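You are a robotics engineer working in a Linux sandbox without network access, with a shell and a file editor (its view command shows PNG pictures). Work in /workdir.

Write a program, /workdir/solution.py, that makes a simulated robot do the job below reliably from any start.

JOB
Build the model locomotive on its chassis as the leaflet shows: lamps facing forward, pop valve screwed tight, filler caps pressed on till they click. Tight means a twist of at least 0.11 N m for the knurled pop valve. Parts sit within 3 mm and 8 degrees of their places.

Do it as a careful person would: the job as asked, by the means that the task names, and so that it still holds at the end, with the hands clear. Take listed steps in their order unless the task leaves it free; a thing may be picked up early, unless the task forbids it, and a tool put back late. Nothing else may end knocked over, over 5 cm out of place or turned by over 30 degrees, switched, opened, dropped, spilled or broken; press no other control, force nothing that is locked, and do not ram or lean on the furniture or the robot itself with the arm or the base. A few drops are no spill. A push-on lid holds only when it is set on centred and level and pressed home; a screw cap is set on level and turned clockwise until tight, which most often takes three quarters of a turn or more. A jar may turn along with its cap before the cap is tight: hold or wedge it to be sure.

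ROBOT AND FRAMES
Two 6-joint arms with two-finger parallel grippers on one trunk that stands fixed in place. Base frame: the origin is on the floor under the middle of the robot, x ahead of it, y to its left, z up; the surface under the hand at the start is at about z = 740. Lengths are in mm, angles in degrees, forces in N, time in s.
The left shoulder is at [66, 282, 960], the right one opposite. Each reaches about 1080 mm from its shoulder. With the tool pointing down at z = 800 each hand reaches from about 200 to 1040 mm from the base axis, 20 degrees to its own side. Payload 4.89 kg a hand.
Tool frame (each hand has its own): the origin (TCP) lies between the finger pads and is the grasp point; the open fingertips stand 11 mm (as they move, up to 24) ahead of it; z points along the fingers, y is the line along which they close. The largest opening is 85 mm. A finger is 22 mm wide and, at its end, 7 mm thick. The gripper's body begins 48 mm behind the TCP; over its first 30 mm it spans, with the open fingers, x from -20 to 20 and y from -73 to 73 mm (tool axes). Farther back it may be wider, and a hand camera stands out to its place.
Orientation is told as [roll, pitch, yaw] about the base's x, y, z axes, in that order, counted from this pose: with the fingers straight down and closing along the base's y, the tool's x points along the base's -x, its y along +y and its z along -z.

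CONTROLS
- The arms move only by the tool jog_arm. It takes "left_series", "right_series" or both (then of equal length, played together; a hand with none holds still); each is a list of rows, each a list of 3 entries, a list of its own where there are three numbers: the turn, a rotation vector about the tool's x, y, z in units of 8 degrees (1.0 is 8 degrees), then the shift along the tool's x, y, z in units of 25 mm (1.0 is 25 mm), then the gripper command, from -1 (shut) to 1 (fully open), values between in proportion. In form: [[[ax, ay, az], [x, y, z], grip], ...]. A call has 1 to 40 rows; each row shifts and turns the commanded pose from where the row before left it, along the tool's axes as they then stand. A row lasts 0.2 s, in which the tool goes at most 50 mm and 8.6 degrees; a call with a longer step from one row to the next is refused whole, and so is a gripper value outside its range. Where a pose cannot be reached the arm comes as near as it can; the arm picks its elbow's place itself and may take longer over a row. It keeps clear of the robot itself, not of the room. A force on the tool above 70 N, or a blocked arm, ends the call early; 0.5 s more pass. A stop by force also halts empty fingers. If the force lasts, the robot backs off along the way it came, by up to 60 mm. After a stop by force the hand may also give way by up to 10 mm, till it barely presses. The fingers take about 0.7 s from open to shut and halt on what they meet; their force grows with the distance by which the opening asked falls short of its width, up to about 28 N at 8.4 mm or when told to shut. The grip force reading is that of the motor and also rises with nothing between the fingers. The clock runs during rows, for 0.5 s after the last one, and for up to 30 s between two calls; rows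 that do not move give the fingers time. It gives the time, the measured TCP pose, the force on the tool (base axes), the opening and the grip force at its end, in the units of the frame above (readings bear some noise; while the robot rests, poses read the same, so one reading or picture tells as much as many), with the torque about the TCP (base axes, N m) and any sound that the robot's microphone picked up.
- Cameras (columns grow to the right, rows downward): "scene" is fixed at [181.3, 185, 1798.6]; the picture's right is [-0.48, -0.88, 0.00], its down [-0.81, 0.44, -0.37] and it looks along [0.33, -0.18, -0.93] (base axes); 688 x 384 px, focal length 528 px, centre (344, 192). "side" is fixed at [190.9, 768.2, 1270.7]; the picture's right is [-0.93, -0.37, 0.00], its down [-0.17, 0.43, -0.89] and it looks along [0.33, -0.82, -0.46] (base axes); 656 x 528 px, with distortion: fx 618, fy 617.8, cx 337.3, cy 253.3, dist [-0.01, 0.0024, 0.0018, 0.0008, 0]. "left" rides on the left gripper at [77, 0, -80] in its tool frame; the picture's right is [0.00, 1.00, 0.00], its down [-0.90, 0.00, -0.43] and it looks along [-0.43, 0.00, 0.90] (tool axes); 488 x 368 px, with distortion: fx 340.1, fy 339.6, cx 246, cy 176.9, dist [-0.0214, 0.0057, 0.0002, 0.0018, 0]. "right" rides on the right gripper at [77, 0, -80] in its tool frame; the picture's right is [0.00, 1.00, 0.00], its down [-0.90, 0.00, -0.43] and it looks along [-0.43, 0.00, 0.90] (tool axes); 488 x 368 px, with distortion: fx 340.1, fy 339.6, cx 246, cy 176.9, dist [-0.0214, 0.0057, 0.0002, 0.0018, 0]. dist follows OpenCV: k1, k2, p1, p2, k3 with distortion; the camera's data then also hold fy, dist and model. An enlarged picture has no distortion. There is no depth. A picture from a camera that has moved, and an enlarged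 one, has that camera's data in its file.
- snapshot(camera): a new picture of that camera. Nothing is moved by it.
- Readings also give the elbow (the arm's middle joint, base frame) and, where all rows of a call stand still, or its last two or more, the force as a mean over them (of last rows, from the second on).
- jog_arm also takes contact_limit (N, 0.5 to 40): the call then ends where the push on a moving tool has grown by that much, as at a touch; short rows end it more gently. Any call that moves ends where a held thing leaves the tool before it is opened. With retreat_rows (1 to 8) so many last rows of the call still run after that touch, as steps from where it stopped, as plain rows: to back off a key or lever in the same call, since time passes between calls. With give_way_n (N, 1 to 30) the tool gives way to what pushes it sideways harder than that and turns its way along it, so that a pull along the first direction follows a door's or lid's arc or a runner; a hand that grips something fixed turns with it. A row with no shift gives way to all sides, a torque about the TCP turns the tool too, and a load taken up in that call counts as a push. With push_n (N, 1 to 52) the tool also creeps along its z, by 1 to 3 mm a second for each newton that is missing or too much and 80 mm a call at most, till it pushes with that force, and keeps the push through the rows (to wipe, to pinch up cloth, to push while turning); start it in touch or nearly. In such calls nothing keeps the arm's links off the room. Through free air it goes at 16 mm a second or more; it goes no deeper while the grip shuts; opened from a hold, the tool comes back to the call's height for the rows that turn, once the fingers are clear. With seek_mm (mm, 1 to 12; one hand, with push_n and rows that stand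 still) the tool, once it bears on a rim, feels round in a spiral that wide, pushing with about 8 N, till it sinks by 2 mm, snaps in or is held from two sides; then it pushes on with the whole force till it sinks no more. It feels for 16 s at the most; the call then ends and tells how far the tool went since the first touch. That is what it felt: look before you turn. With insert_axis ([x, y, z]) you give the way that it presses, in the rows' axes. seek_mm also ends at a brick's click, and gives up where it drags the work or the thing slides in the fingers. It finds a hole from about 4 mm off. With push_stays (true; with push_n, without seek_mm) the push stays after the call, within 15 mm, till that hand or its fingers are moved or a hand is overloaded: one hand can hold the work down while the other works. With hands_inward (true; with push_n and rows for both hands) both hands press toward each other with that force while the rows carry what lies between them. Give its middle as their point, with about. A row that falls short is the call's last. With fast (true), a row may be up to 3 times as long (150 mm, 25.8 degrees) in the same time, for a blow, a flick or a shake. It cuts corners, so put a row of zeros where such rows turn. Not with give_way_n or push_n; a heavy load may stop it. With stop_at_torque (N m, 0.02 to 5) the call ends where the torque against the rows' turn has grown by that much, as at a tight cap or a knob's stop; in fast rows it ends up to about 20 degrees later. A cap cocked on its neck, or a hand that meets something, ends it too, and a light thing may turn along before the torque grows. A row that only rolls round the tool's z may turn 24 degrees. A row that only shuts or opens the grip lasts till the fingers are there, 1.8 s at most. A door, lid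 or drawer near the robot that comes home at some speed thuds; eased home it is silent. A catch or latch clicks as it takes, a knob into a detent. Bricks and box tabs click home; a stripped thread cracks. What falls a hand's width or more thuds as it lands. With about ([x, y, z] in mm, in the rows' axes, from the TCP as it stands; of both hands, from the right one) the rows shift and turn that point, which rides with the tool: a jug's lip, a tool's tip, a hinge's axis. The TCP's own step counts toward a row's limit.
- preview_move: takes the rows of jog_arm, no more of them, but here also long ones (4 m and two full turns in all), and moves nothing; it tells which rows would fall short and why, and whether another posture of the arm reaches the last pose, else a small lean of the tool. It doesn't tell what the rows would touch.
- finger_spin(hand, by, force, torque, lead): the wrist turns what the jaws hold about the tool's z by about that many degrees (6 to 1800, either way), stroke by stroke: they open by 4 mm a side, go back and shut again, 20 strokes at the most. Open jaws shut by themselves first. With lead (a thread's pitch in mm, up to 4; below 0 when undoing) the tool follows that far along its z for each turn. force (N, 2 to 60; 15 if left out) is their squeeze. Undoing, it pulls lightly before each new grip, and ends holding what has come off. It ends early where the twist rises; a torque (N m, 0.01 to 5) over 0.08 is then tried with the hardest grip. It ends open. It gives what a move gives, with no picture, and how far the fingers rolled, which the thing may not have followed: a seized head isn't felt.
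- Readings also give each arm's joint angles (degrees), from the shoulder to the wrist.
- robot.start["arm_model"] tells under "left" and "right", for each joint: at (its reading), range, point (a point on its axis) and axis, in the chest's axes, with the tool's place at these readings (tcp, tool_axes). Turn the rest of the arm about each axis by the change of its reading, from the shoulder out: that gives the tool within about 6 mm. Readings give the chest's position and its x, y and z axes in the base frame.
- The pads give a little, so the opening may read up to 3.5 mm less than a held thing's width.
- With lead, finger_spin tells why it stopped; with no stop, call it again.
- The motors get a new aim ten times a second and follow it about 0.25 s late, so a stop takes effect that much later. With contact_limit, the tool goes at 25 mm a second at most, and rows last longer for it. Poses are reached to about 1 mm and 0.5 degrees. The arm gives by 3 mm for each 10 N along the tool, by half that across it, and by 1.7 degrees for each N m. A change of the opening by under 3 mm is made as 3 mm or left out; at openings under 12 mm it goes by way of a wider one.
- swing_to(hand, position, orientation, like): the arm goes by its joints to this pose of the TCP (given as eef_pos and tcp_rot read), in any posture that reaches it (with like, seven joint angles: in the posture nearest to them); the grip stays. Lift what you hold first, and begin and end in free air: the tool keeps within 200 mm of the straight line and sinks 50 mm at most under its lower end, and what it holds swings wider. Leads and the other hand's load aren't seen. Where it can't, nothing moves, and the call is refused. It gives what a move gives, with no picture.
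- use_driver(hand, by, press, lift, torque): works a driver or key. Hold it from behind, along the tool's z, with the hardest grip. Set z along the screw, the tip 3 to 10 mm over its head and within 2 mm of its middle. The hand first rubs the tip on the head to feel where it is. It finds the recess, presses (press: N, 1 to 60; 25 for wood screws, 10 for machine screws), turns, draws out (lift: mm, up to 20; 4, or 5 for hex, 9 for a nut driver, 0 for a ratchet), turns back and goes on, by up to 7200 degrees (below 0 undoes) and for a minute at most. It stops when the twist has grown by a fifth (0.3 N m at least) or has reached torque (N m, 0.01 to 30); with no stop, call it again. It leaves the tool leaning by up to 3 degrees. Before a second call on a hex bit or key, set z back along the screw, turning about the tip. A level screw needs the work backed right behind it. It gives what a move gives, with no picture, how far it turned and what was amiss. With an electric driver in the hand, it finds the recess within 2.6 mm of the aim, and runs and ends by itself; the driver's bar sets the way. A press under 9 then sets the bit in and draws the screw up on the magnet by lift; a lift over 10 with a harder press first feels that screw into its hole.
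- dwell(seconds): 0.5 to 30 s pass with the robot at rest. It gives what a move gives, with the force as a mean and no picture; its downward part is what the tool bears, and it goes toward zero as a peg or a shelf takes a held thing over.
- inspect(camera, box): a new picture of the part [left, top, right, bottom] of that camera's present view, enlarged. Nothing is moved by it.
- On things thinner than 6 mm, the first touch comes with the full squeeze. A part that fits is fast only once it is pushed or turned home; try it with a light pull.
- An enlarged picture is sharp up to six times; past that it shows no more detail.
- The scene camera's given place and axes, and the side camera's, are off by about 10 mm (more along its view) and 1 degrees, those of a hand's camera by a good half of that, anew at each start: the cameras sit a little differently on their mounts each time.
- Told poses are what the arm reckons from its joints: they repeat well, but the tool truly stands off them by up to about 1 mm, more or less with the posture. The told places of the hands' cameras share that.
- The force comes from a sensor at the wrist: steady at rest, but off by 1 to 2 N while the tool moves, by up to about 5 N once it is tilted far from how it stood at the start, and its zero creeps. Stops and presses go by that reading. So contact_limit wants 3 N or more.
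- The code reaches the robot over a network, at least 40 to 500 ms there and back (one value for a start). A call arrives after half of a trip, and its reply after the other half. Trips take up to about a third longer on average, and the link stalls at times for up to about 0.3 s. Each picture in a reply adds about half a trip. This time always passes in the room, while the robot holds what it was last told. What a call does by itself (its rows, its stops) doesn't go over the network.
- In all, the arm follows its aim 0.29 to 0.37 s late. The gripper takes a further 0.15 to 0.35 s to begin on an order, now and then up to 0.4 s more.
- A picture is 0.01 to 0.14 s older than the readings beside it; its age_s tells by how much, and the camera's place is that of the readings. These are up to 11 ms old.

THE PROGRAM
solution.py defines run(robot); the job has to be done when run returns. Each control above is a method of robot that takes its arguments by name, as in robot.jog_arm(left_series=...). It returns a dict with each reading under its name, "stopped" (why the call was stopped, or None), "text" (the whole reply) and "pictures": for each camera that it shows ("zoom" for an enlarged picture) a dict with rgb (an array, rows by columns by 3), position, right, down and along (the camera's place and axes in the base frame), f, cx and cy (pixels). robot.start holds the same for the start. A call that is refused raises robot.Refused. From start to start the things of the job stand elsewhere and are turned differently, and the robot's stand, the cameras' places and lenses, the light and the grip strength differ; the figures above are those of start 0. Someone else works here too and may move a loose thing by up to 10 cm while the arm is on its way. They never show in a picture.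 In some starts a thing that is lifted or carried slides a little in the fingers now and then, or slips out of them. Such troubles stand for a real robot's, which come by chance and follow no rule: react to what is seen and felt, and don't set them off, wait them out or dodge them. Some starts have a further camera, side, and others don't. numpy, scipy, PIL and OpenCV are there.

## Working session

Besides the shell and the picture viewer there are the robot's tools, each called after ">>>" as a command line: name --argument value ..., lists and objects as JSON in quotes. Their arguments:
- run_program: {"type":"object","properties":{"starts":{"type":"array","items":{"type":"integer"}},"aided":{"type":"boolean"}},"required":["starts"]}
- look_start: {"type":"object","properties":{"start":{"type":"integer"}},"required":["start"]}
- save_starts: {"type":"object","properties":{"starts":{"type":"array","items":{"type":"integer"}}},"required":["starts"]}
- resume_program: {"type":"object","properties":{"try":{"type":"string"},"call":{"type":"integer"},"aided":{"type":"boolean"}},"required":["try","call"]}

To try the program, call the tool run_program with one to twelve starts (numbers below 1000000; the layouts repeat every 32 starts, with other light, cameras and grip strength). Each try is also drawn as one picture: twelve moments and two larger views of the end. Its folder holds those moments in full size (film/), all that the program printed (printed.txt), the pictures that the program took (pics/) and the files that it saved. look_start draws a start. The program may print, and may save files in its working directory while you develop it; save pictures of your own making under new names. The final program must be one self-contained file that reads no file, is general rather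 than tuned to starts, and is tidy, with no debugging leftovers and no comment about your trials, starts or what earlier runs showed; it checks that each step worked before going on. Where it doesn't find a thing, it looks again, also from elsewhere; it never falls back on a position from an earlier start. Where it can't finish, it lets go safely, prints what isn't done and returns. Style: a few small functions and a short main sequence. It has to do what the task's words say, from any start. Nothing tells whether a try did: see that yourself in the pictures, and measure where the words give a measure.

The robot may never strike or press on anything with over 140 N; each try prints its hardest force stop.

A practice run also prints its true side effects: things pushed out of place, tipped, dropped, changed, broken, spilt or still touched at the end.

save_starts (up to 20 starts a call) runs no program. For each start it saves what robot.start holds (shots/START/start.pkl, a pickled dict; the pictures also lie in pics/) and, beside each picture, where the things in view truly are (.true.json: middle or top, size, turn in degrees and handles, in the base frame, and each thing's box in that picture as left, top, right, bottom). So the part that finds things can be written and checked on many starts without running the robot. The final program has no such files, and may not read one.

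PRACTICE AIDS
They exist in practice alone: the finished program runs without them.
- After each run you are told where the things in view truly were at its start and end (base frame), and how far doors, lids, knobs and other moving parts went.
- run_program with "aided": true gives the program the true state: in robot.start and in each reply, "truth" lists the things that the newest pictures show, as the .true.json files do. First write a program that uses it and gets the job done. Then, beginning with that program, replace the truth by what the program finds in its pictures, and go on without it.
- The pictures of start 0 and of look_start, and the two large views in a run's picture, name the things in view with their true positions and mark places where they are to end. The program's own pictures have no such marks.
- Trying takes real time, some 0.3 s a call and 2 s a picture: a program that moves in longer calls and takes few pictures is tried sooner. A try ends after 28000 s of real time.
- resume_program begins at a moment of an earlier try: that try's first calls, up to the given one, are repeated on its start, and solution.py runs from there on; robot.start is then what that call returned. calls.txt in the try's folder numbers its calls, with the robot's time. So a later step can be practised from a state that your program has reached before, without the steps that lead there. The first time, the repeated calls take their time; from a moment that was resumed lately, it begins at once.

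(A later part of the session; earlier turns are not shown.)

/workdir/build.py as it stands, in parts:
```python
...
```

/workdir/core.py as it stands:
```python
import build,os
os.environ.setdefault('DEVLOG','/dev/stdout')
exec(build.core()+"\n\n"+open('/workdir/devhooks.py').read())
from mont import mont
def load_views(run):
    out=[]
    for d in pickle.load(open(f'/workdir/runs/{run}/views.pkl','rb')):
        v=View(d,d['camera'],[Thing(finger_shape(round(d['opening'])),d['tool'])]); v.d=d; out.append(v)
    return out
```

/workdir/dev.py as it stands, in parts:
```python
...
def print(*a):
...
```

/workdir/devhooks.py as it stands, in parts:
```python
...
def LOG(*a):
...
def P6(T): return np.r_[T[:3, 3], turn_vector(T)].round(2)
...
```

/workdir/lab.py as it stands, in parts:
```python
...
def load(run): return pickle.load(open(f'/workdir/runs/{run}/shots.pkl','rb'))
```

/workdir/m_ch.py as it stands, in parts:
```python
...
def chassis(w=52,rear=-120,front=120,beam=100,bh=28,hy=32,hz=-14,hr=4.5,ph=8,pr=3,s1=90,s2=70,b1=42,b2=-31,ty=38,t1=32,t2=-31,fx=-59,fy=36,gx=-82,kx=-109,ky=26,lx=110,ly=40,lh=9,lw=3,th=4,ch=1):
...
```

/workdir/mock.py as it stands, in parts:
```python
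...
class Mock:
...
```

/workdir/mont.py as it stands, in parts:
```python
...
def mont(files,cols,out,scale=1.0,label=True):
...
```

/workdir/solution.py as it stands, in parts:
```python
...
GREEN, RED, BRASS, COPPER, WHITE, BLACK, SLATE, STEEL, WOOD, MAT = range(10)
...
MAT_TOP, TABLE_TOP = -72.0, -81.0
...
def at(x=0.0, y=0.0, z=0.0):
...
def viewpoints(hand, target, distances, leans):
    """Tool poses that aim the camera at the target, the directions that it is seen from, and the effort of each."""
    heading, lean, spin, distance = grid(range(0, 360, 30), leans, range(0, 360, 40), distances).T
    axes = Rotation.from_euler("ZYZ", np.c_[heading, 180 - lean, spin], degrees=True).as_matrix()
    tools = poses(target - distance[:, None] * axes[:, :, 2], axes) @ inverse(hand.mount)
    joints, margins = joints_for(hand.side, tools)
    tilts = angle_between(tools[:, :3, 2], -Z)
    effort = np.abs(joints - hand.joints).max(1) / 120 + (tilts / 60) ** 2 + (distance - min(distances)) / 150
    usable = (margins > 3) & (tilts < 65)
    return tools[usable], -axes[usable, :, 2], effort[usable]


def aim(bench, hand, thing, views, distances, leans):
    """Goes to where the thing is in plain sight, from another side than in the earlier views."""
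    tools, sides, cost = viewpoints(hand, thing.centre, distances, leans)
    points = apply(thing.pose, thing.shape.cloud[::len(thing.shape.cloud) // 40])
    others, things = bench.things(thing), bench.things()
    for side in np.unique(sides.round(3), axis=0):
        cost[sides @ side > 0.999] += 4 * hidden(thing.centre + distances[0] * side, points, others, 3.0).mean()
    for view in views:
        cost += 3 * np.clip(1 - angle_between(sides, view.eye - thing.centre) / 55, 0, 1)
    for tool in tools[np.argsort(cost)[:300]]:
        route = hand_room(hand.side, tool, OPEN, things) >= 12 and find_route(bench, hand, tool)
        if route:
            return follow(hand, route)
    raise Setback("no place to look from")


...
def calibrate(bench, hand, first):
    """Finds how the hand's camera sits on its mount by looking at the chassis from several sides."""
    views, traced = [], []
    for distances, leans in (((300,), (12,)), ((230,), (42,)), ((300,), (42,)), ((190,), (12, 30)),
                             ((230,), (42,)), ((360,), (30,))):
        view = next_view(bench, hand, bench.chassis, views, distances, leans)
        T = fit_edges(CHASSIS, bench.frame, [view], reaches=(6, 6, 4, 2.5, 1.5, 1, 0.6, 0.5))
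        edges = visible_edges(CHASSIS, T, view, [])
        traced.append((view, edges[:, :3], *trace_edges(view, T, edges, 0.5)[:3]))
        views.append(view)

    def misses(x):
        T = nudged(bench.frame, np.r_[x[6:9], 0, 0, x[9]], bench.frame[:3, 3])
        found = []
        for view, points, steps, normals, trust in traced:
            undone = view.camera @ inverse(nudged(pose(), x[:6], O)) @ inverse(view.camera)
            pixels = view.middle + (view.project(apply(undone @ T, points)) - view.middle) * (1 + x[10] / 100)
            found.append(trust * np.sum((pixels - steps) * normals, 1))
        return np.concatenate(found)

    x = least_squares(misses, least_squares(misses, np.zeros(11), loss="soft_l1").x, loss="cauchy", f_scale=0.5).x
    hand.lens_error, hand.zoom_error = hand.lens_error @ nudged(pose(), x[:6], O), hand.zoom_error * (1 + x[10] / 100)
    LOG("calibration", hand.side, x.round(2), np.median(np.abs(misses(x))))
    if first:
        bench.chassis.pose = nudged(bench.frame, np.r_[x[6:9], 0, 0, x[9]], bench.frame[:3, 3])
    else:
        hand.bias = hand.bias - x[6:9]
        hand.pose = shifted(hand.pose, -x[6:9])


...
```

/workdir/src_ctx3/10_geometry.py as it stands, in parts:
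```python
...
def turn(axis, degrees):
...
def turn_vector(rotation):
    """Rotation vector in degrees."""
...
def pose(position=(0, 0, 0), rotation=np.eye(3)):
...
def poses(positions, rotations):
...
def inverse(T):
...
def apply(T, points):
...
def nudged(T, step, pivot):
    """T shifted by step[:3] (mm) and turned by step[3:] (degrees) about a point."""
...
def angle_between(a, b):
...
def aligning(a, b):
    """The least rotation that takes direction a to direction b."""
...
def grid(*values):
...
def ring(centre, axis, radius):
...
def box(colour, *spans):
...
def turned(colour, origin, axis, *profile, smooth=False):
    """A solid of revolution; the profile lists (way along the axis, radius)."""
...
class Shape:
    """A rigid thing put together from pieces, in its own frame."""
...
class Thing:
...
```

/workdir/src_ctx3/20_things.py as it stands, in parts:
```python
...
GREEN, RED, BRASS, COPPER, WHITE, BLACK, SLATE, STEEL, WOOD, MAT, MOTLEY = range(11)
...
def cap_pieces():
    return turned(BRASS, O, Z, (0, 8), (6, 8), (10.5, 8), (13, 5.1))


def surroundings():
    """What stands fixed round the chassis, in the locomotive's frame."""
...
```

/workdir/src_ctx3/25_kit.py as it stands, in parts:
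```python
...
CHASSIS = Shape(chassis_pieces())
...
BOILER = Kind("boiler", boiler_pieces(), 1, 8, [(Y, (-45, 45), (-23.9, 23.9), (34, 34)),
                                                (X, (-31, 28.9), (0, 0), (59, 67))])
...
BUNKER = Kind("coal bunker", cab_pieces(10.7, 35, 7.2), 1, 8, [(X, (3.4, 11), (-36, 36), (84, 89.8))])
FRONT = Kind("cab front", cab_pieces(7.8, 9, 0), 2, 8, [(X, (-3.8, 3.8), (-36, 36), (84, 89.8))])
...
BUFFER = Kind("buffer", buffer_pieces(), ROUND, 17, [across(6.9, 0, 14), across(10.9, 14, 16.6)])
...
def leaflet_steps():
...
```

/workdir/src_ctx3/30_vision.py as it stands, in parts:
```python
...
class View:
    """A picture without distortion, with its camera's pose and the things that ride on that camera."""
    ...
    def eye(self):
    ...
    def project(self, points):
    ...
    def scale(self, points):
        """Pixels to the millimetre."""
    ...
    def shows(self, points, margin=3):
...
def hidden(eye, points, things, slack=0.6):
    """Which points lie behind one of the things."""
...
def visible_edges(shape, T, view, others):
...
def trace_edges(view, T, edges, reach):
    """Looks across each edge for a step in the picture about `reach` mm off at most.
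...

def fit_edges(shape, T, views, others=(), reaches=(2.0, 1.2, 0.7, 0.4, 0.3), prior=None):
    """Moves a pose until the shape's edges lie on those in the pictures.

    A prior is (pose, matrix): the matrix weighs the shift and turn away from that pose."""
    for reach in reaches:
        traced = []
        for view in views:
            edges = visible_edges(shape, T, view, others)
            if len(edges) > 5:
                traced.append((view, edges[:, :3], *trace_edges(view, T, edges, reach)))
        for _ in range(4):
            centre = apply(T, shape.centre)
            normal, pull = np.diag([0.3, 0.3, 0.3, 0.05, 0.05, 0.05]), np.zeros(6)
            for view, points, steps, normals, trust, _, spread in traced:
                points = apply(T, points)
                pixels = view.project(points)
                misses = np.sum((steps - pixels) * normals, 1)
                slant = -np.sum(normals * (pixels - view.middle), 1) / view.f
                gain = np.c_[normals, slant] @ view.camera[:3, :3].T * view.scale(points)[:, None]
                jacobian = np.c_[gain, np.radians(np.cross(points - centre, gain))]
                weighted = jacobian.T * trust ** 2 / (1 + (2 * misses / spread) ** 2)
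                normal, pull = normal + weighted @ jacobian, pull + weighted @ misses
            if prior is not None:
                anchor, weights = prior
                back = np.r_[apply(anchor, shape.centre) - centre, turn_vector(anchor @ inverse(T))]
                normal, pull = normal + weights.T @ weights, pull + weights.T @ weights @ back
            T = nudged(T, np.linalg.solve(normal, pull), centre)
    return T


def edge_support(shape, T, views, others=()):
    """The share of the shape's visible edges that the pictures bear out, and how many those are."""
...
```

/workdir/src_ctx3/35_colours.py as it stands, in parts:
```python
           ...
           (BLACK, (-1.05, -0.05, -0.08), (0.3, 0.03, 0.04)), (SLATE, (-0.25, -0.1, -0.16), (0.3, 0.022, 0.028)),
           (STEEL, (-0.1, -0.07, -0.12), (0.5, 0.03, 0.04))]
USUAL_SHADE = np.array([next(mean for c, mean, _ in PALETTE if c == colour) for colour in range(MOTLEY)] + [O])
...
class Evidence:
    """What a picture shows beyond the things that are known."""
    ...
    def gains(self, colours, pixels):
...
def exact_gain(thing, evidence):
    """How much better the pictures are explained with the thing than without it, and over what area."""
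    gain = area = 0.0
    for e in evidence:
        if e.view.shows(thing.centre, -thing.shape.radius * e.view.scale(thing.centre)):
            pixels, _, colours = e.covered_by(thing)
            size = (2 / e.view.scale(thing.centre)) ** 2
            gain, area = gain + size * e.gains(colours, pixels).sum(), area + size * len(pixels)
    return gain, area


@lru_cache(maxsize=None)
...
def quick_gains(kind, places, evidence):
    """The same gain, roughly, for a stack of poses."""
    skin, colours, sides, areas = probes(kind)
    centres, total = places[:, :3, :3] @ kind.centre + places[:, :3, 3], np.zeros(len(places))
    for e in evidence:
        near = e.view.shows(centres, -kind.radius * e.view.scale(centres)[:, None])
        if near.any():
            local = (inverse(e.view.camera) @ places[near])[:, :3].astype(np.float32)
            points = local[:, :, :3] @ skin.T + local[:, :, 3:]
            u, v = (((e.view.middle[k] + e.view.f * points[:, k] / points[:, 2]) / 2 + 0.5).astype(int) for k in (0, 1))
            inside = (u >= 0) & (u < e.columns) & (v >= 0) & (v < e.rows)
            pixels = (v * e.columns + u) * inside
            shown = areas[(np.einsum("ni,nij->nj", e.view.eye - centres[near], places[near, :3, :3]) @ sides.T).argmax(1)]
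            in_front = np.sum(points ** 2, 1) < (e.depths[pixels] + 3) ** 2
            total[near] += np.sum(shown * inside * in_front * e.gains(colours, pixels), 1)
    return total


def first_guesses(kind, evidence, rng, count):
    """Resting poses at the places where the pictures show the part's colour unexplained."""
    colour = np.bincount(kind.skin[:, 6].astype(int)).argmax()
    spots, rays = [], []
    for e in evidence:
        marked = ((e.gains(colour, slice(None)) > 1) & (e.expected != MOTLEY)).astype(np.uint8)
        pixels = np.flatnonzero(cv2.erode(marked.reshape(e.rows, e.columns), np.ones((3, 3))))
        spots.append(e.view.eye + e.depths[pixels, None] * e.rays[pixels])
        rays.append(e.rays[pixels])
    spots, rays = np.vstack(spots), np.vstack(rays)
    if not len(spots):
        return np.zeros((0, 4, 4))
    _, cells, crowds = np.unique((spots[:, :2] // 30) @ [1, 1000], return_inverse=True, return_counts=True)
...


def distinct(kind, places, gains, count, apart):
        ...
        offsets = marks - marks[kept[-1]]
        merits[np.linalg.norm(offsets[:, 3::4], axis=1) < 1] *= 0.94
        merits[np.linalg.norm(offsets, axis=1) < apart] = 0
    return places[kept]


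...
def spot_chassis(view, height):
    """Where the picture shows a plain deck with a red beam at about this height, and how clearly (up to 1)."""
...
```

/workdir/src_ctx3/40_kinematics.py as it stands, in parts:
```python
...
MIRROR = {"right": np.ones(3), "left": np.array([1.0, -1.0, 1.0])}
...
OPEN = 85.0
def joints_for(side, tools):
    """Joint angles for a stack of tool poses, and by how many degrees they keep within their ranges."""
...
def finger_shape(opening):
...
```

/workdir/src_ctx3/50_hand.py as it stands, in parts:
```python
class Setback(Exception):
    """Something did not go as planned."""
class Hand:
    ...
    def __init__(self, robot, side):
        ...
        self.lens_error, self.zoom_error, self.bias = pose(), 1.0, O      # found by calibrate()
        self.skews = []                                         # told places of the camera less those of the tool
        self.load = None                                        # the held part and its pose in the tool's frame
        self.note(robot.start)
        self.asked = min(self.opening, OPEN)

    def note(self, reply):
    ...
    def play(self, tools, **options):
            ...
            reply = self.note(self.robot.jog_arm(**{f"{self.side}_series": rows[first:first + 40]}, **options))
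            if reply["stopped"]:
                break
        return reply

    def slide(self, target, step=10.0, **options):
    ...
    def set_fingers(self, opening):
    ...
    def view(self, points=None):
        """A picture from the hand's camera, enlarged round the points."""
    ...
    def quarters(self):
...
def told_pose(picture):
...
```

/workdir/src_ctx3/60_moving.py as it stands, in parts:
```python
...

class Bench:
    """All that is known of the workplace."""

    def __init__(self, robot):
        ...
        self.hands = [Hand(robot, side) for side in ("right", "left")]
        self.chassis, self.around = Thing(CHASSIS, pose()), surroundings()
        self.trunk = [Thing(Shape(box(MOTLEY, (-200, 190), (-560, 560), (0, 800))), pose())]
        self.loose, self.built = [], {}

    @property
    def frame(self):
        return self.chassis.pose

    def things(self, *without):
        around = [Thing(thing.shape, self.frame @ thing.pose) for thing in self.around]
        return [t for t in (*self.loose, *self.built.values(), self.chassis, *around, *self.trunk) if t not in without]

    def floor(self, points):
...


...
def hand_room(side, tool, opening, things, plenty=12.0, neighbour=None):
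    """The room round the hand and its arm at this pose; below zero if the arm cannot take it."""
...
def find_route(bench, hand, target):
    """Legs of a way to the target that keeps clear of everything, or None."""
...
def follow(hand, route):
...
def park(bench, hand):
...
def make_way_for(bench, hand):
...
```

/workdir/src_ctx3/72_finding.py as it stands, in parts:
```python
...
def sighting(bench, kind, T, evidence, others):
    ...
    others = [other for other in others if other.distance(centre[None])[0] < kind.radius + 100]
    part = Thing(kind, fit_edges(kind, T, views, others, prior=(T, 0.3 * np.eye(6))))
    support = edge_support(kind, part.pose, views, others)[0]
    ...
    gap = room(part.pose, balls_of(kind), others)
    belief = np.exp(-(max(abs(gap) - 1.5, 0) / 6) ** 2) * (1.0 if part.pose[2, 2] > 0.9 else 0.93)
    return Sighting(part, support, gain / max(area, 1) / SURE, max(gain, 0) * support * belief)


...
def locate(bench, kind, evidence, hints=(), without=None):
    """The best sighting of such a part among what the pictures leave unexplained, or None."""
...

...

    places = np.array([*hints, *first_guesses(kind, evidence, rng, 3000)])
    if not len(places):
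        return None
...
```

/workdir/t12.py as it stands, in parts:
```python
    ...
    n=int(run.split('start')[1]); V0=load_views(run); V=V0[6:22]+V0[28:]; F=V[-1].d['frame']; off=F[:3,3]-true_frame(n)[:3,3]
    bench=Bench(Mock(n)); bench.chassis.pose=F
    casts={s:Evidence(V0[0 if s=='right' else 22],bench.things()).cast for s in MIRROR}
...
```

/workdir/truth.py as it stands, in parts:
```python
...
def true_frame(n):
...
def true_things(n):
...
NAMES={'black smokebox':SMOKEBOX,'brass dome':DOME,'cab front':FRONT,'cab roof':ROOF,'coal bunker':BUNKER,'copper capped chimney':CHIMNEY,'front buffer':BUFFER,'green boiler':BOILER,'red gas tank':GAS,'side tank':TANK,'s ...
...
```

```bash
cd /workdir; export OMP_NUM_THREADS=1 OPENBLAS_NUM_THREADS=1; python3 - <<'EOF'
def sub(p,*pairs):
    p='src/'+p; s=open(p).read()
    for a,b in zip(pairs[::2],pairs[1::2]):
        assert s.count(a)==1,(p,a,s.count(a)); s=s.replace(a,b)
    open(p,'w').write(s)
sub('30_vision.py',
'''def fit_edges(shape, T, views, others=(), reaches=(2.0, 1.2, 0.7, 0.4, 0.3), prior=None):
    """Moves a pose until the shape's edges lie on those in the pictures.

    A prior is (pose, matrix): the matrix weighs the shift and turn away from that pose."""
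    for reach in reaches:
''','''def leeway(shifts, turns, axes=np.eye(3)):
    """Weights that allow a pose to stray by so many millimetres along the axes and degrees about them."""
    weights = np.kron(np.eye(2), axes.T) / np.r_[shifts * np.ones(3), turns * np.ones(3)][:, None]
    return weights.T @ weights


def fit_edges(shape, start, views, others=(), reaches=(2.0, 1.2, 0.7, 0.4, 0.3), prior=leeway(10, 10)):
    """Moves a pose, as far as the prior allows, until the shape's edges lie on those in the pictures."""
    T = start
    for reach in reaches:
''',
'''            normal, pull = np.diag([0.3, 0.3, 0.3, 0.05, 0.05, 0.05]), np.zeros(6)
''','''            normal, pull = prior, prior @ np.r_[apply(start, shape.centre) - centre, turn_vector(start @ inverse(T))]
''',
'''                weighted = jacobian.T * trust ** 2 / (1 + (2 * misses / spread) ** 2)
''','''                variance = max(len(points), 40) * (0.12 + (0.08 * view.scale(centre)) ** 2)
                weighted = jacobian.T * trust ** 2 / (1 + (2 * misses / spread) ** 2) / variance
''',
'''            if prior is not None:
                anchor, weights = prior
                back = np.r_[apply(anchor, shape.centre) - centre, turn_vector(anchor @ inverse(T))]
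                normal, pull = normal + weights.T @ weights, pull + weights.T @ weights @ back
''','')
sub('35_colours.py',
'''def first_guesses(kind, evidence, rng, count):
    """Resting poses at the places where the pictures show the part's colour unexplained."""
    colour = np.bincount(kind.skin[:, 6].astype(int)).argmax()
''','''def first_guesses(kind, colour, evidence, rng, count):
    """Resting poses at the places where the pictures show the colour unexplained."""
''')
sub('72_finding.py',
'fit_edges(kind, T, views, others, prior=(T, 0.3 * np.eye(6)))','fit_edges(kind, T, views, others)',
'''    places = np.array([*hints, *first_guesses(kind, evidence, rng, 3000)])
''','''    colours = np.flatnonzero(np.bincount(kind.skin[:, 6].astype(int)) > 0.17 * len(kind.skin))
    places = np.array([*hints, *[T for colour in colours for T in first_guesses(kind, colour, evidence, rng, 2500)]])
''',
'else 0.93)','else 0.85)')
sub('20_things.py',
'''    return turned(BRASS, O, Z, (0, 8), (6, 8), (10.5, 8), (13, 5.1))''','''    return turned(BRASS, O, Z, (0, 8), (6, 8), (10.5, 8), (13, 5.1)) + ring(O, Z, 4.8)''')
sub('60_moving.py',
'''        self.chassis, self.around = Thing(CHASSIS, pose()), surroundings()
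        self.trunk = [Thing(Shape(box(MOTLEY, (-200, 190), (-560, 560), (0, 800))), pose())]
        self.loose, self.built = [], {}

    @property
    def frame(self):
        return self.chassis.pose

    def things(self, *without):
        around = [Thing(thing.shape, self.frame @ thing.pose) for thing in self.around]
        return [t for t in (*self.loose, *self.built.values(), self.chassis, *around, *self.trunk) if t not in without]
''','''        self.steps = leaflet_steps()
        self.frame = self.chassis = None            # where the chassis stood at first, and the chassis now
        self.fixed = [TRUNK]
        self.loose, self.lost, self.built = [], [], {}
        self.rng = np.random.default_rng(0)

    def settle(self, frame):
        self.frame, self.chassis = frame, Thing(CHASSIS, frame)
        self.fixed = [self.chassis, TRUNK, *[Thing(thing.shape, frame @ thing.pose) for thing in SURROUNDINGS]]

    def move_chassis(self, T):
        motion = T @ inverse(self.chassis.pose)
        for thing in (self.chassis, *self.built.values()):
            thing.pose = motion @ thing.pose

    def seat(self, step):
        return self.chassis.pose @ step.place

    def missing(self, kind):
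        """How many parts of this kind are neither built in nor known to lie somewhere."""
        return (sum(step.kind is kind for step in self.steps)
                - sum(part.shape is kind for part in (*self.loose, *self.built.values())))

    def things(self, *without):
        return [thing for thing in (*self.loose, *self.built.values(), *self.fixed) if thing not in without]
''',
'''class Bench:''','''SURROUNDINGS = surroundings()
TRUNK = Thing(Shape(box(MOTLEY, (-200, 190), (-560, 560), (0, 800))), pose())


class Bench:''')
EOF
sed -i 's/bench.chassis.pose=F/bench.settle(F)/' t12.py; python3 t12.py 014_start0 014_start1 014_start3
```

```text
014_start0
  coal bunker     sup 0.55 match 0.75 merit  15690  d   5.3 cab front tilt   2/  0 dyaw   -1  3.4s
  cab front       sup 0.59 match 0.80 merit  14371  d   5.6 coal bunker tilt   2/  0 dyaw   -1  2.4s
  side tank       sup 0.66 match 0.92 merit   7223  d   4.0  tilt   8/ 15 dyaw   -1  0.8s
  buffer          sup 0.11 match 0.02 merit      6  d  80.3 white head lamp tilt   2/  0 dyaw   -0  2.5s
  buffer          sup 0.06 match 0.03 merit      6  d  98.3 white head lamp tilt  13/  0 dyaw    0  2.0s
  lamp            sup 0.60 match 0.80 merit   1005  d   2.5  tilt  15/  0 dyaw   -0  1.3s
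  filler cap      sup 0.64 match 0.85 merit    575  d   1.0  tilt 146/  0 dyaw   -0  0.5s
  time 30
014_start1
  boiler          sup 0.66 match 0.76 merit  20557  d   1.3  tilt  14/  0 dyaw    0  3.0s
  buffer          sup 0.68 match 0.28 merit    612  d   1.5  tilt  77/150 dyaw   -0  1.0s
  filler cap      sup 0.69 match 0.87 merit   1138  d   1.3  tilt 178/  0 dyaw    0  1.2s
  time 25
014_start3
  buffer          sup 0.61 match 0.36 merit    640  d   2.9  tilt  78/ 13 dyaw    0  1.5s
  buffer          sup 0.16 match 0.37 merit    205  d  26.0 cab roof tilt  17/ 14 dyaw    0  1.7s
  filler cap      sup 0.67 match 0.86 merit    953  d   0.9  tilt 172/  0 dyaw   -0  1.4s
  time 44
```

```bash
cd /workdir; export OMP_NUM_THREADS=1 OPENBLAS_NUM_THREADS=1; cat > t15.py <<'EOF'
import sys
from core import *
exec(open('truth.py').read()); exec(open('mock.py').read())
ims=[]
for run in ('014_start0','014_start3'):
    n=int(run.split('start')[1]); V0=load_views(run); V=V0[6:22]+V0[28:]; F=V[-1].d['frame']; off=F[:3,3]-true_frame(n)[:3,3]
    bench=Bench(Mock(n)); bench.settle(F)
    casts={s:Evidence(V0[0 if s=='right' else 22],bench.things()).cast for s in MIRROR}
    for t in true_things(n):
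        if NAMES[t['name']] is not BUFFER: continue
        c=np.array(t['centre'])+off; row=[]
        for v in V:
            if v.shows(c,30) and len(row)<3:
                e=Evidence(v,bench.things(),casts[v.d['side']]); u=(v.project(c)/2).astype(int); r=int(14*v.scale(c))
                def crop(a,k=1): 
                    a=cv2.copyMakeBorder(a,99,99,99,99,0); return cv2.resize(a[99+k*(u[1]-r):99+k*(u[1]+r),99+k*(u[0]-r):99+k*(u[0]+r)],(160,160),interpolation=cv2.INTER_NEAREST)
                g=lambda col: e.gains(col,slice(None)).reshape(e.rows,e.columns)
                m=lambda col: np.clip(np.dstack([-g(col),g(col),0*g(col)])*100,0,255).astype(np.uint8)
                row.append(np.hstack([crop(v.rgb,2),crop(m(RED)),crop(m(STEEL))]))
        ims+=row+[row[0]*0]*(3-len(row))
mont(ims,3,'v/a.png')
EOF
python3 t15.py
```

```text
(no output)
```

View /workdir/v/a.png

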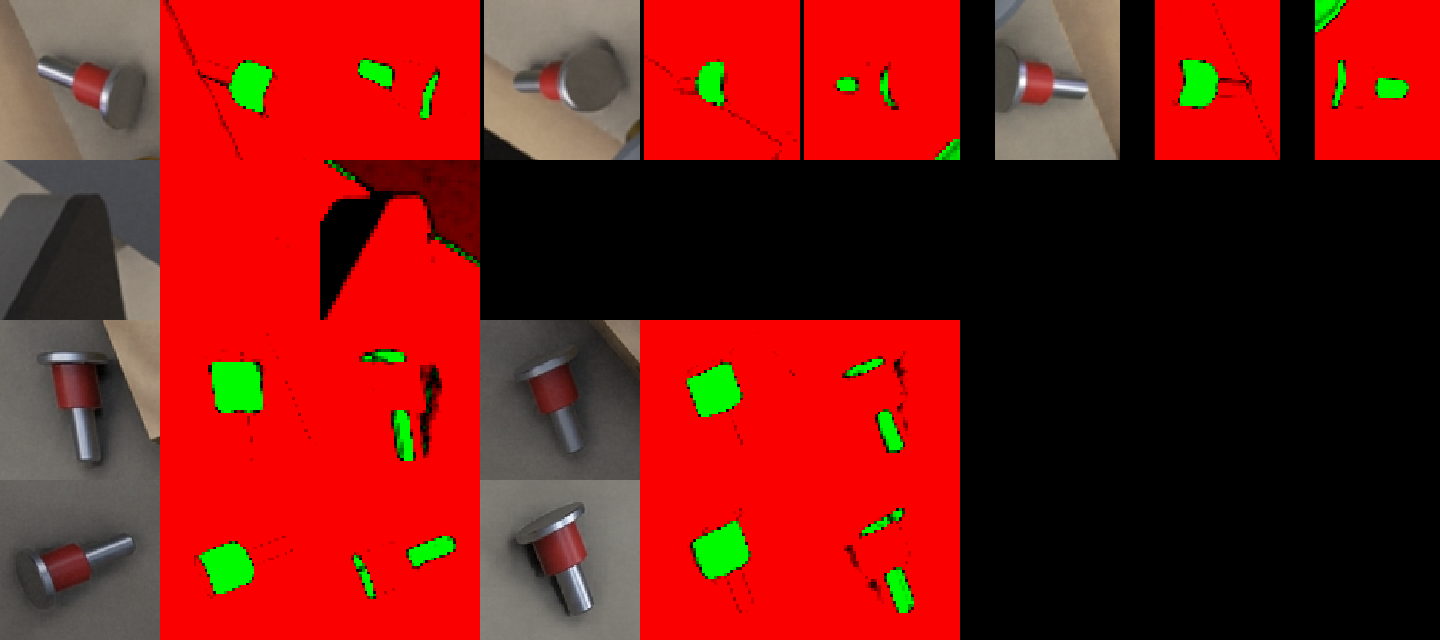

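```bash
cd /workdir; export OMP_NUM_THREADS=1 OPENBLAS_NUM_THREADS=1; cat > ed.py <<'EOF'
def sub(p,*pairs):
    p='/workdir/src/'+p; s=open(p).read()
    for a,b in zip(pairs[::2],pairs[1::2]):
        assert s.count(a)==1,(p,a,s.count(a)); s=s.replace(a,b)
    open(p,'w').write(s)
EOF
python3 - <<'EOF'
from ed import sub
sub('35_colours.py','''           (STEEL, (-0.1, -0.07, -0.12), (0.5, 0.03, 0.04))]''','''           (STEEL, (-0.1, -0.07, -0.12), (0.5, 0.03, 0.04)), (STEEL, (-0.25, 0, 0), (0.35, 0.035, 0.045))]''',
'''    """How much better the pictures are explained with the thing than without it, and over what area."""
    gain = area = 0.0
''','''    """How much better each picture is explained with the thing than without it, and over what area."""
    gain, area, seen = 0.0, 0.0, 0.5
''','''            gain, area = gain + size * e.gains(colours, pixels).sum(), area + size * len(pixels)
    return gain, area
''','''            gain, area = gain + size * e.gains(colours, pixels).sum(), area + size * len(pixels)
            seen += e.view.shows(apply(thing.pose, thing.shape.hull)).mean()
    return gain / seen, area / seen
''',
'''        merits[np.linalg.norm(offsets[:, 3::4], axis=1) < 1] *= 0.94''','''        merits[np.linalg.norm(offsets[:, 3::4], axis=1) < 1] *= 0.9''',
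'''    centres, total = places[:, :3, :3] @ kind.centre + places[:, :3, 3], np.zeros(len(places))
''','''    centres = places[:, :3, :3] @ kind.centre + places[:, :3, 3]
    total, seen = np.zeros(len(places)), np.full(len(places), 0.5)
''','''e.gains(colours, pixels), 1)
    return total
''','''e.gains(colours, pixels), 1)
            seen[near] += inside.mean(1)
    return total / seen
''')
sub('50_hand.py','''        self.skews = [] ''','''        self.cast = None                                        # the mat's shade in this camera
        self.skews = [] ''',
'''            if reply["stopped"]:
                break
        return reply
''','''            if self.load and not self.holds:
                raise Setback(f"the {self.load[0].shape.name} has left the fingers")
            if reply["stopped"]:
                break
        return reply
''',
'''        self.note(robot.start)
''','''        self.width = 0.0                                        # the opening at which it was gripped
        self.note(robot.start)
''',
'''    @property
    def mount(self):''','''    @property
    def holds(self):
        return self.load is not None and self.opening > self.width - 5

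    def holding_at(self, place):
        """The tool's pose that brings the held part to this place."""
        return place @ inverse(self.load[1])

    @property
    def mount(self):''')
EOF
cat > src/70_looking.py <<'EOF'
# ---------------------------------------------------------------- looking

PATCH = Shape(box(MAT, (-60, 60), (-50, 50), (0, 2)))
STATIONS = [(40, -150), (90, 90), (350, 110), (390, -140), (210, -130)]       # on the hand's half of the table
DECK_HEIGHT = 740 - TABLE_TOP


def viewpoints(hand, target, distances, leans):
    """Tool poses that aim the camera at the target, the directions that it is seen from, and the effort of each."""
    heading, lean, spin, distance = grid(range(0, 360, 30), leans, range(0, 360, 40), distances).T
    axes = Rotation.from_euler("ZYZ", np.c_[heading, 180 - lean, spin], degrees=True).as_matrix()
    tools = poses(target - distance[:, None] * axes[:, :, 2], axes) @ inverse(hand.mount)
    joints, margins = joints_for(hand.side, tools)
    tilts = angle_between(tools[:, :3, 2], -Z)
    effort = np.abs(joints - hand.joints).max(1) / 120 + (tilts / 60) ** 2 + (distance - min(distances)) / 150
    usable = (margins > 3) & (tilts < 65)
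    return tools[usable], -axes[usable, :, 2], effort[usable]


def aim(bench, hand, thing, views, distances, leans, face=None):
    """Goes to where the thing is in plain sight: from another side than in the earlier views, or facing a side of it."""
    tools, sides, cost = viewpoints(hand, thing.centre, distances, leans)
    points = apply(thing.pose, thing.shape.cloud[::len(thing.shape.cloud) // 40])
    others, things = bench.things(thing), bench.things()
    for side in np.unique(sides.round(3), axis=0):
        cost[sides @ side > 0.999] += 4 * hidden(thing.centre + distances[0] * side, points, others, 3.0).mean()
    for view in views:
        cost += 3 * np.clip(1 - angle_between(sides, view.eye - thing.centre) / 55, 0, 1)
    if face is not None:
        cost += angle_between(sides, face) / 15
    for tool in tools[np.argsort(cost)[:300]]:
        route = hand_room(hand.side, tool, OPEN, things) >= 12 and find_route(bench, hand, tool)
        if route:
            return follow(hand, route)
    raise Setback("no place to look from")


def next_view(bench, hand, thing, views, distances=(175, 220, 280), leans=(12, 30, 48), face=None):
    aim(bench, hand, thing, views, distances, leans, face)
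    return hand.view(apply(thing.pose, thing.shape.hull))


def overlook(bench, hand, spot, earlier=(), face=None):
    """Pictures of the surroundings of a spot on the table."""
    aim(bench, hand, Thing(PATCH, pose(spot)), earlier, (380, 440, 520), (8, 22, 36), face)
    return hand.quarters()


def call_up(bench, hand):
    """Gives the hand the room to itself and opens its fingers, which would block its camera's view."""
    make_way_for(bench, hand)
    if hand.asked < OPEN:
        hand.set_fingers(OPEN)
    return hand


def hand_for(bench, spot):
    """The hand that looks after this part of the table."""
    x = apply(inverse(bench.frame), spot)[0]
    return call_up(bench, min(bench.hands, key=lambda hand: np.linalg.norm((hand.pose[:3, 3] - spot)[:2])) if abs(x) < 40
                   else bench.hands[int(x < 0)])


def chassis_in(view, guess):
    """The chassis's pose in a picture, and how well the picture bears it out."""
    fits = [fit_edges(CHASSIS, T, [view], reaches=(6, 6, 4, 2.5, 1.5, 1, 0.6, 0.5), prior=leeway(20, 5))
            for T in (guess, spot_chassis(view, guess[2, 3])[0]) if angle_between(T[:3, 0], guess[:3, 0]) < 20]
    return max(((T, edge_support(CHASSIS, T, [view])[0]) for T in fits), key=lambda fit: fit[1])


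def calibrate(bench, hand):
    """Finds how the hand's camera sits on its mount by looking at the chassis from several sides.

    Returns the chassis's pose as this hand sees it."""
    views, traced, guess = [], [], bench.chassis.pose
    for distances, leans in 2 * [((300,), (12,)), ((230,), (42,)), ((300,), (42,)), ((190,), (12, 30)),
                                 ((230,), (42,)), ((360,), (30,))]:
        aim(bench, hand, Thing(CHASSIS, guess), views, distances, leans)
        views.append(hand.view(apply(guess, CHASSIS.hull * 1.1)))
        T, support = chassis_in(views[-1], guess)
        LOG("  chassis", support, P6(inverse(guess) @ T))
        if support > 0.4:
            edges = visible_edges(CHASSIS, T, views[-1], [])
            guess = guess if traced else pose(T[:3, 3], aligning(T[:3, 2], Z) @ T[:3, :3])
            traced.append((views[-1], edges[:, :3], *trace_edges(views[-1], T, edges, 0.5)[:3]))
        if len(traced) == 6:
            break
    if len(traced) < 4:
        raise Setback("the chassis is not where it seemed to be")

    def chassis_at(x):
        return nudged(guess, np.r_[x[6:9], 0, 0, x[9]], guess[:3, 3])

    def misses(x):
        found = []
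        for view, points, steps, normals, trust in traced:
            undone = view.camera @ inverse(nudged(pose(), x[:6], O)) @ inverse(view.camera)
            pixels = view.middle + (view.project(apply(undone @ chassis_at(x), points)) - view.middle) * (1 + x[10] / 100)
            found.append(trust * np.sum((pixels - steps) * normals, 1))
        return np.concatenate(found)

    x = least_squares(misses, least_squares(misses, np.zeros(11), loss="soft_l1").x, loss="cauchy", f_scale=0.5).x
    hand.lens_error, hand.zoom_error = hand.lens_error @ nudged(pose(), x[:6], O), hand.zoom_error * (1 + x[10] / 100)
    hand.cast = Evidence(traced[0][0], bench.things()).cast
    LOG("calibration", hand.side, x.round(2), np.median(np.abs(misses(x))), P6(chassis_at(x)))
    return chassis_at(x)


def get_bearings(bench):
    """Finds the chassis, and the table with it, and tunes both hands to agree on where it is."""
    pictures, (right, left) = bench.robot.start["pictures"], bench.hands
    for _ in range(3):
        found = [spot_chassis(View(picture, told_pose(picture)), DECK_HEIGHT) for picture in pictures.values()]
        facing_robot = [(T, clarity) for T, clarity in found if T[:2, 1] @ T[:2, 3] > 0 and clarity > 0.5]
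        LOG("spotted", [(P6(T), round(c, 2)) for T, c in found])
        try:
            if facing_robot:
                bench.settle(max(facing_robot, key=lambda fit: fit[1])[0])
                bench.settle(calibrate(bench, call_up(bench, right)))
                left.bias = left.bias + (bench.frame - calibrate(bench, call_up(bench, left)))[:3, 3]
                return
        except Setback as setback:
            print(f"Looking again: {setback}.")
        for hand in bench.hands:
            park(bench, hand)
        pictures = {name: bench.robot.snapshot(camera=name)["pictures"][name] for name in pictures}
    raise Setback("the chassis was not found")
EOF
cat > t16.py <<'EOF'
import sys
from core import *
exec(open('truth.py').read()); exec(open('mock.py').read())
ims=[]
for n in (0,1,3,13,14,15):
    bench=Bench(Mock(n)); bench.settle(true_frame(n)); P=grid(range(-470,471,10),range(210,-251,-10),[MAT_TOP+8]); W=apply(bench.frame,P); cnt=np.zeros(len(P))
    for hand in bench.hands:
        call_up(bench,hand)
        for x,y in STATIONS:
            spot=apply(bench.frame,at(MIRROR[hand.side][1]*x,y,MAT_TOP+5)); face=bench.frame[:3,:3]@at(0,y/500,1)
            aim(bench,hand,Thing(PATCH,pose(spot)),[],(380,440,520),(8,22,36),face)
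            v=View(hand.lens,hand.pose@hand.mount,[Thing(finger_shape(85),hand.pose)])
            cnt+=v.shows(W,10)&~hidden(v.eye,W,v.riders+bench.things())
    print(n,bench.robot.rows,bench.robot.calls)
    ims.append(np.array([[0,0,0],[255,0,0],[255,255,0],[0,200,0],[0,120,255],[255,255,255]],np.uint8)[np.minimum(cnt,5).astype(int)].reshape(95,47,3).transpose(1,0,2).repeat(4,0).repeat(4,1).copy())
mont(ims,3,'v/a.png')
EOF
python3 t16.py;  python3 t12.py 014_start0 014_start1 014_start3
```

```text
0 165 12
1 162 12
3 180 12
13 165 12
14 180 13
15 166 12
014_start0
  buffer          sup 0.72 match 0.39 merit    294  d   0.7  tilt  78/ 17 dyaw   -0  2.1s
  lamp            sup 0.63 match 0.75 merit    398  d   1.6  tilt   9/  0 dyaw    1  1.6s
  filler cap      sup 0.75 match 0.91 merit    296  d   0.9  tilt 180/  0 dyaw    0  1.0s
  time 40
014_start1
  lamp            sup 0.36 match -0.19 merit      0  d  13.1  tilt 176/ 90 dyaw  108  0.4s
  filler cap      sup 0.69 match 0.87 merit    275  d   1.2  tilt 180/  0 dyaw    0  1.2s
  time 30
014_start3
  coal bunker     sup 0.54 match 0.74 merit   4549  d   5.8 cab front tilt   2/  0 dyaw   -1  3.4s
  cab front       sup 0.60 match 0.77 merit   3239  d   5.1 coal bunker tilt   2/  0 dyaw   -1  3.6s
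  filler cap      sup 0.67 match 0.86 merit    284  d   0.9  tilt 172/  0 dyaw   -0  1.2s
  time 36
```

View /workdir/v/a.png

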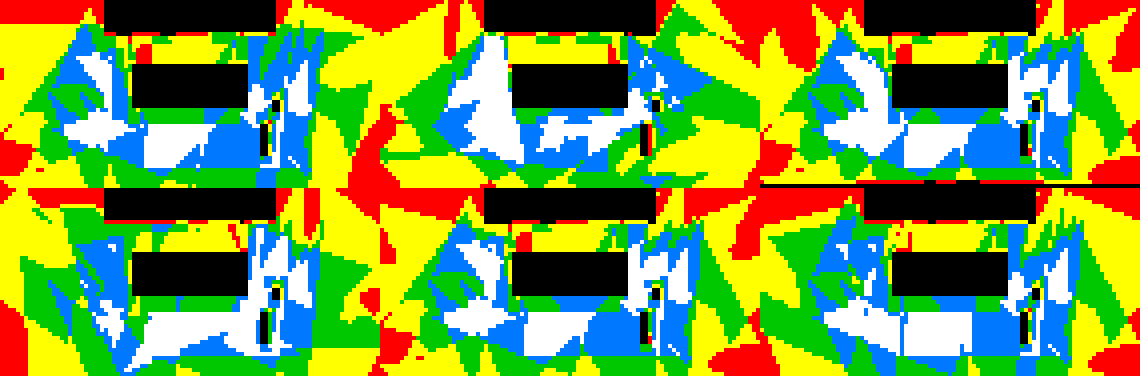

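```bash
cd /workdir; export OMP_NUM_THREADS=1 OPENBLAS_NUM_THREADS=1; cat > t17.py <<'EOF'
import sys
from core import *
exec(open('truth.py').read()); exec(open('mock.py').read())
_s=sighting
def sighting(bench,kind,T,*a):
    s=_s(bench,kind,T,*a); print('   ',P6(inverse(bench.frame)@T).round(),'->',P6(inverse(bench.frame)@s.part.pose).round(),'%.2f %.2f %.0f'%(s.support,s.match,s.merit), quick_gains(kind,np.array([T,s.part.pose]),E).round()); return s
for run in ('014_start3',):
    n=int(run.split('start')[1]); V0=load_views(run); V=V0[6:22]+V0[28:]; F=V[-1].d['frame']; off=F[:3,3]-true_frame(n)[:3,3]
    bench=Bench(Mock(n)); bench.settle(F)
    casts={s:Evidence(V0[0 if s=='right' else 22],bench.things()).cast for s in MIRROR}
    E=[Evidence(v,bench.things(),casts[v.d['side']]) for v in V]
    s=locate(bench,BOILER,E); bench.loose.append(s.part); [e.add(s.part) for e in E]
    for t in true_things(n):
        if NAMES[t['name']] in (BUNKER,FRONT):
            for k in (BUNKER,FRONT):
                R=turn(Z,t['yaw']); print(t['name'],k.name); sighting(bench,k,pose(np.array(t['centre'])+off-R@k.centre,R),E,bench.things())
    print('locate'); locate(bench,BUNKER,E)
EOF
python3 t17.py
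```

```text
cab front coal bunker
    [-222.  -46.  -72.    0.    0.   -0.] -> [-221.  -46.  -72.    0.   -1.   -1.] 0.37 0.59 2604 [1022.  959.]
cab front cab front
    [-222.  -46.  -72.    0.    0.   -0.] -> [-223.  -45.  -72.   -0.    0.   -0.] 0.76 0.87 6887 [1268. 1299.]
coal bunker coal bunker
    [-307.  -45.  -72.    0.    0.   -0.] -> [-308.  -44.  -72.   -0.    0.   -1.] 0.62 0.82 4452 [1050. 1068.]
coal bunker cab front
    [-307.  -45.  -72.    0.    0.   -0.] -> [-305.  -44.  -72.    0.   -2.   -1.] 0.35 0.61 1999 [851. 711.]
locate
```

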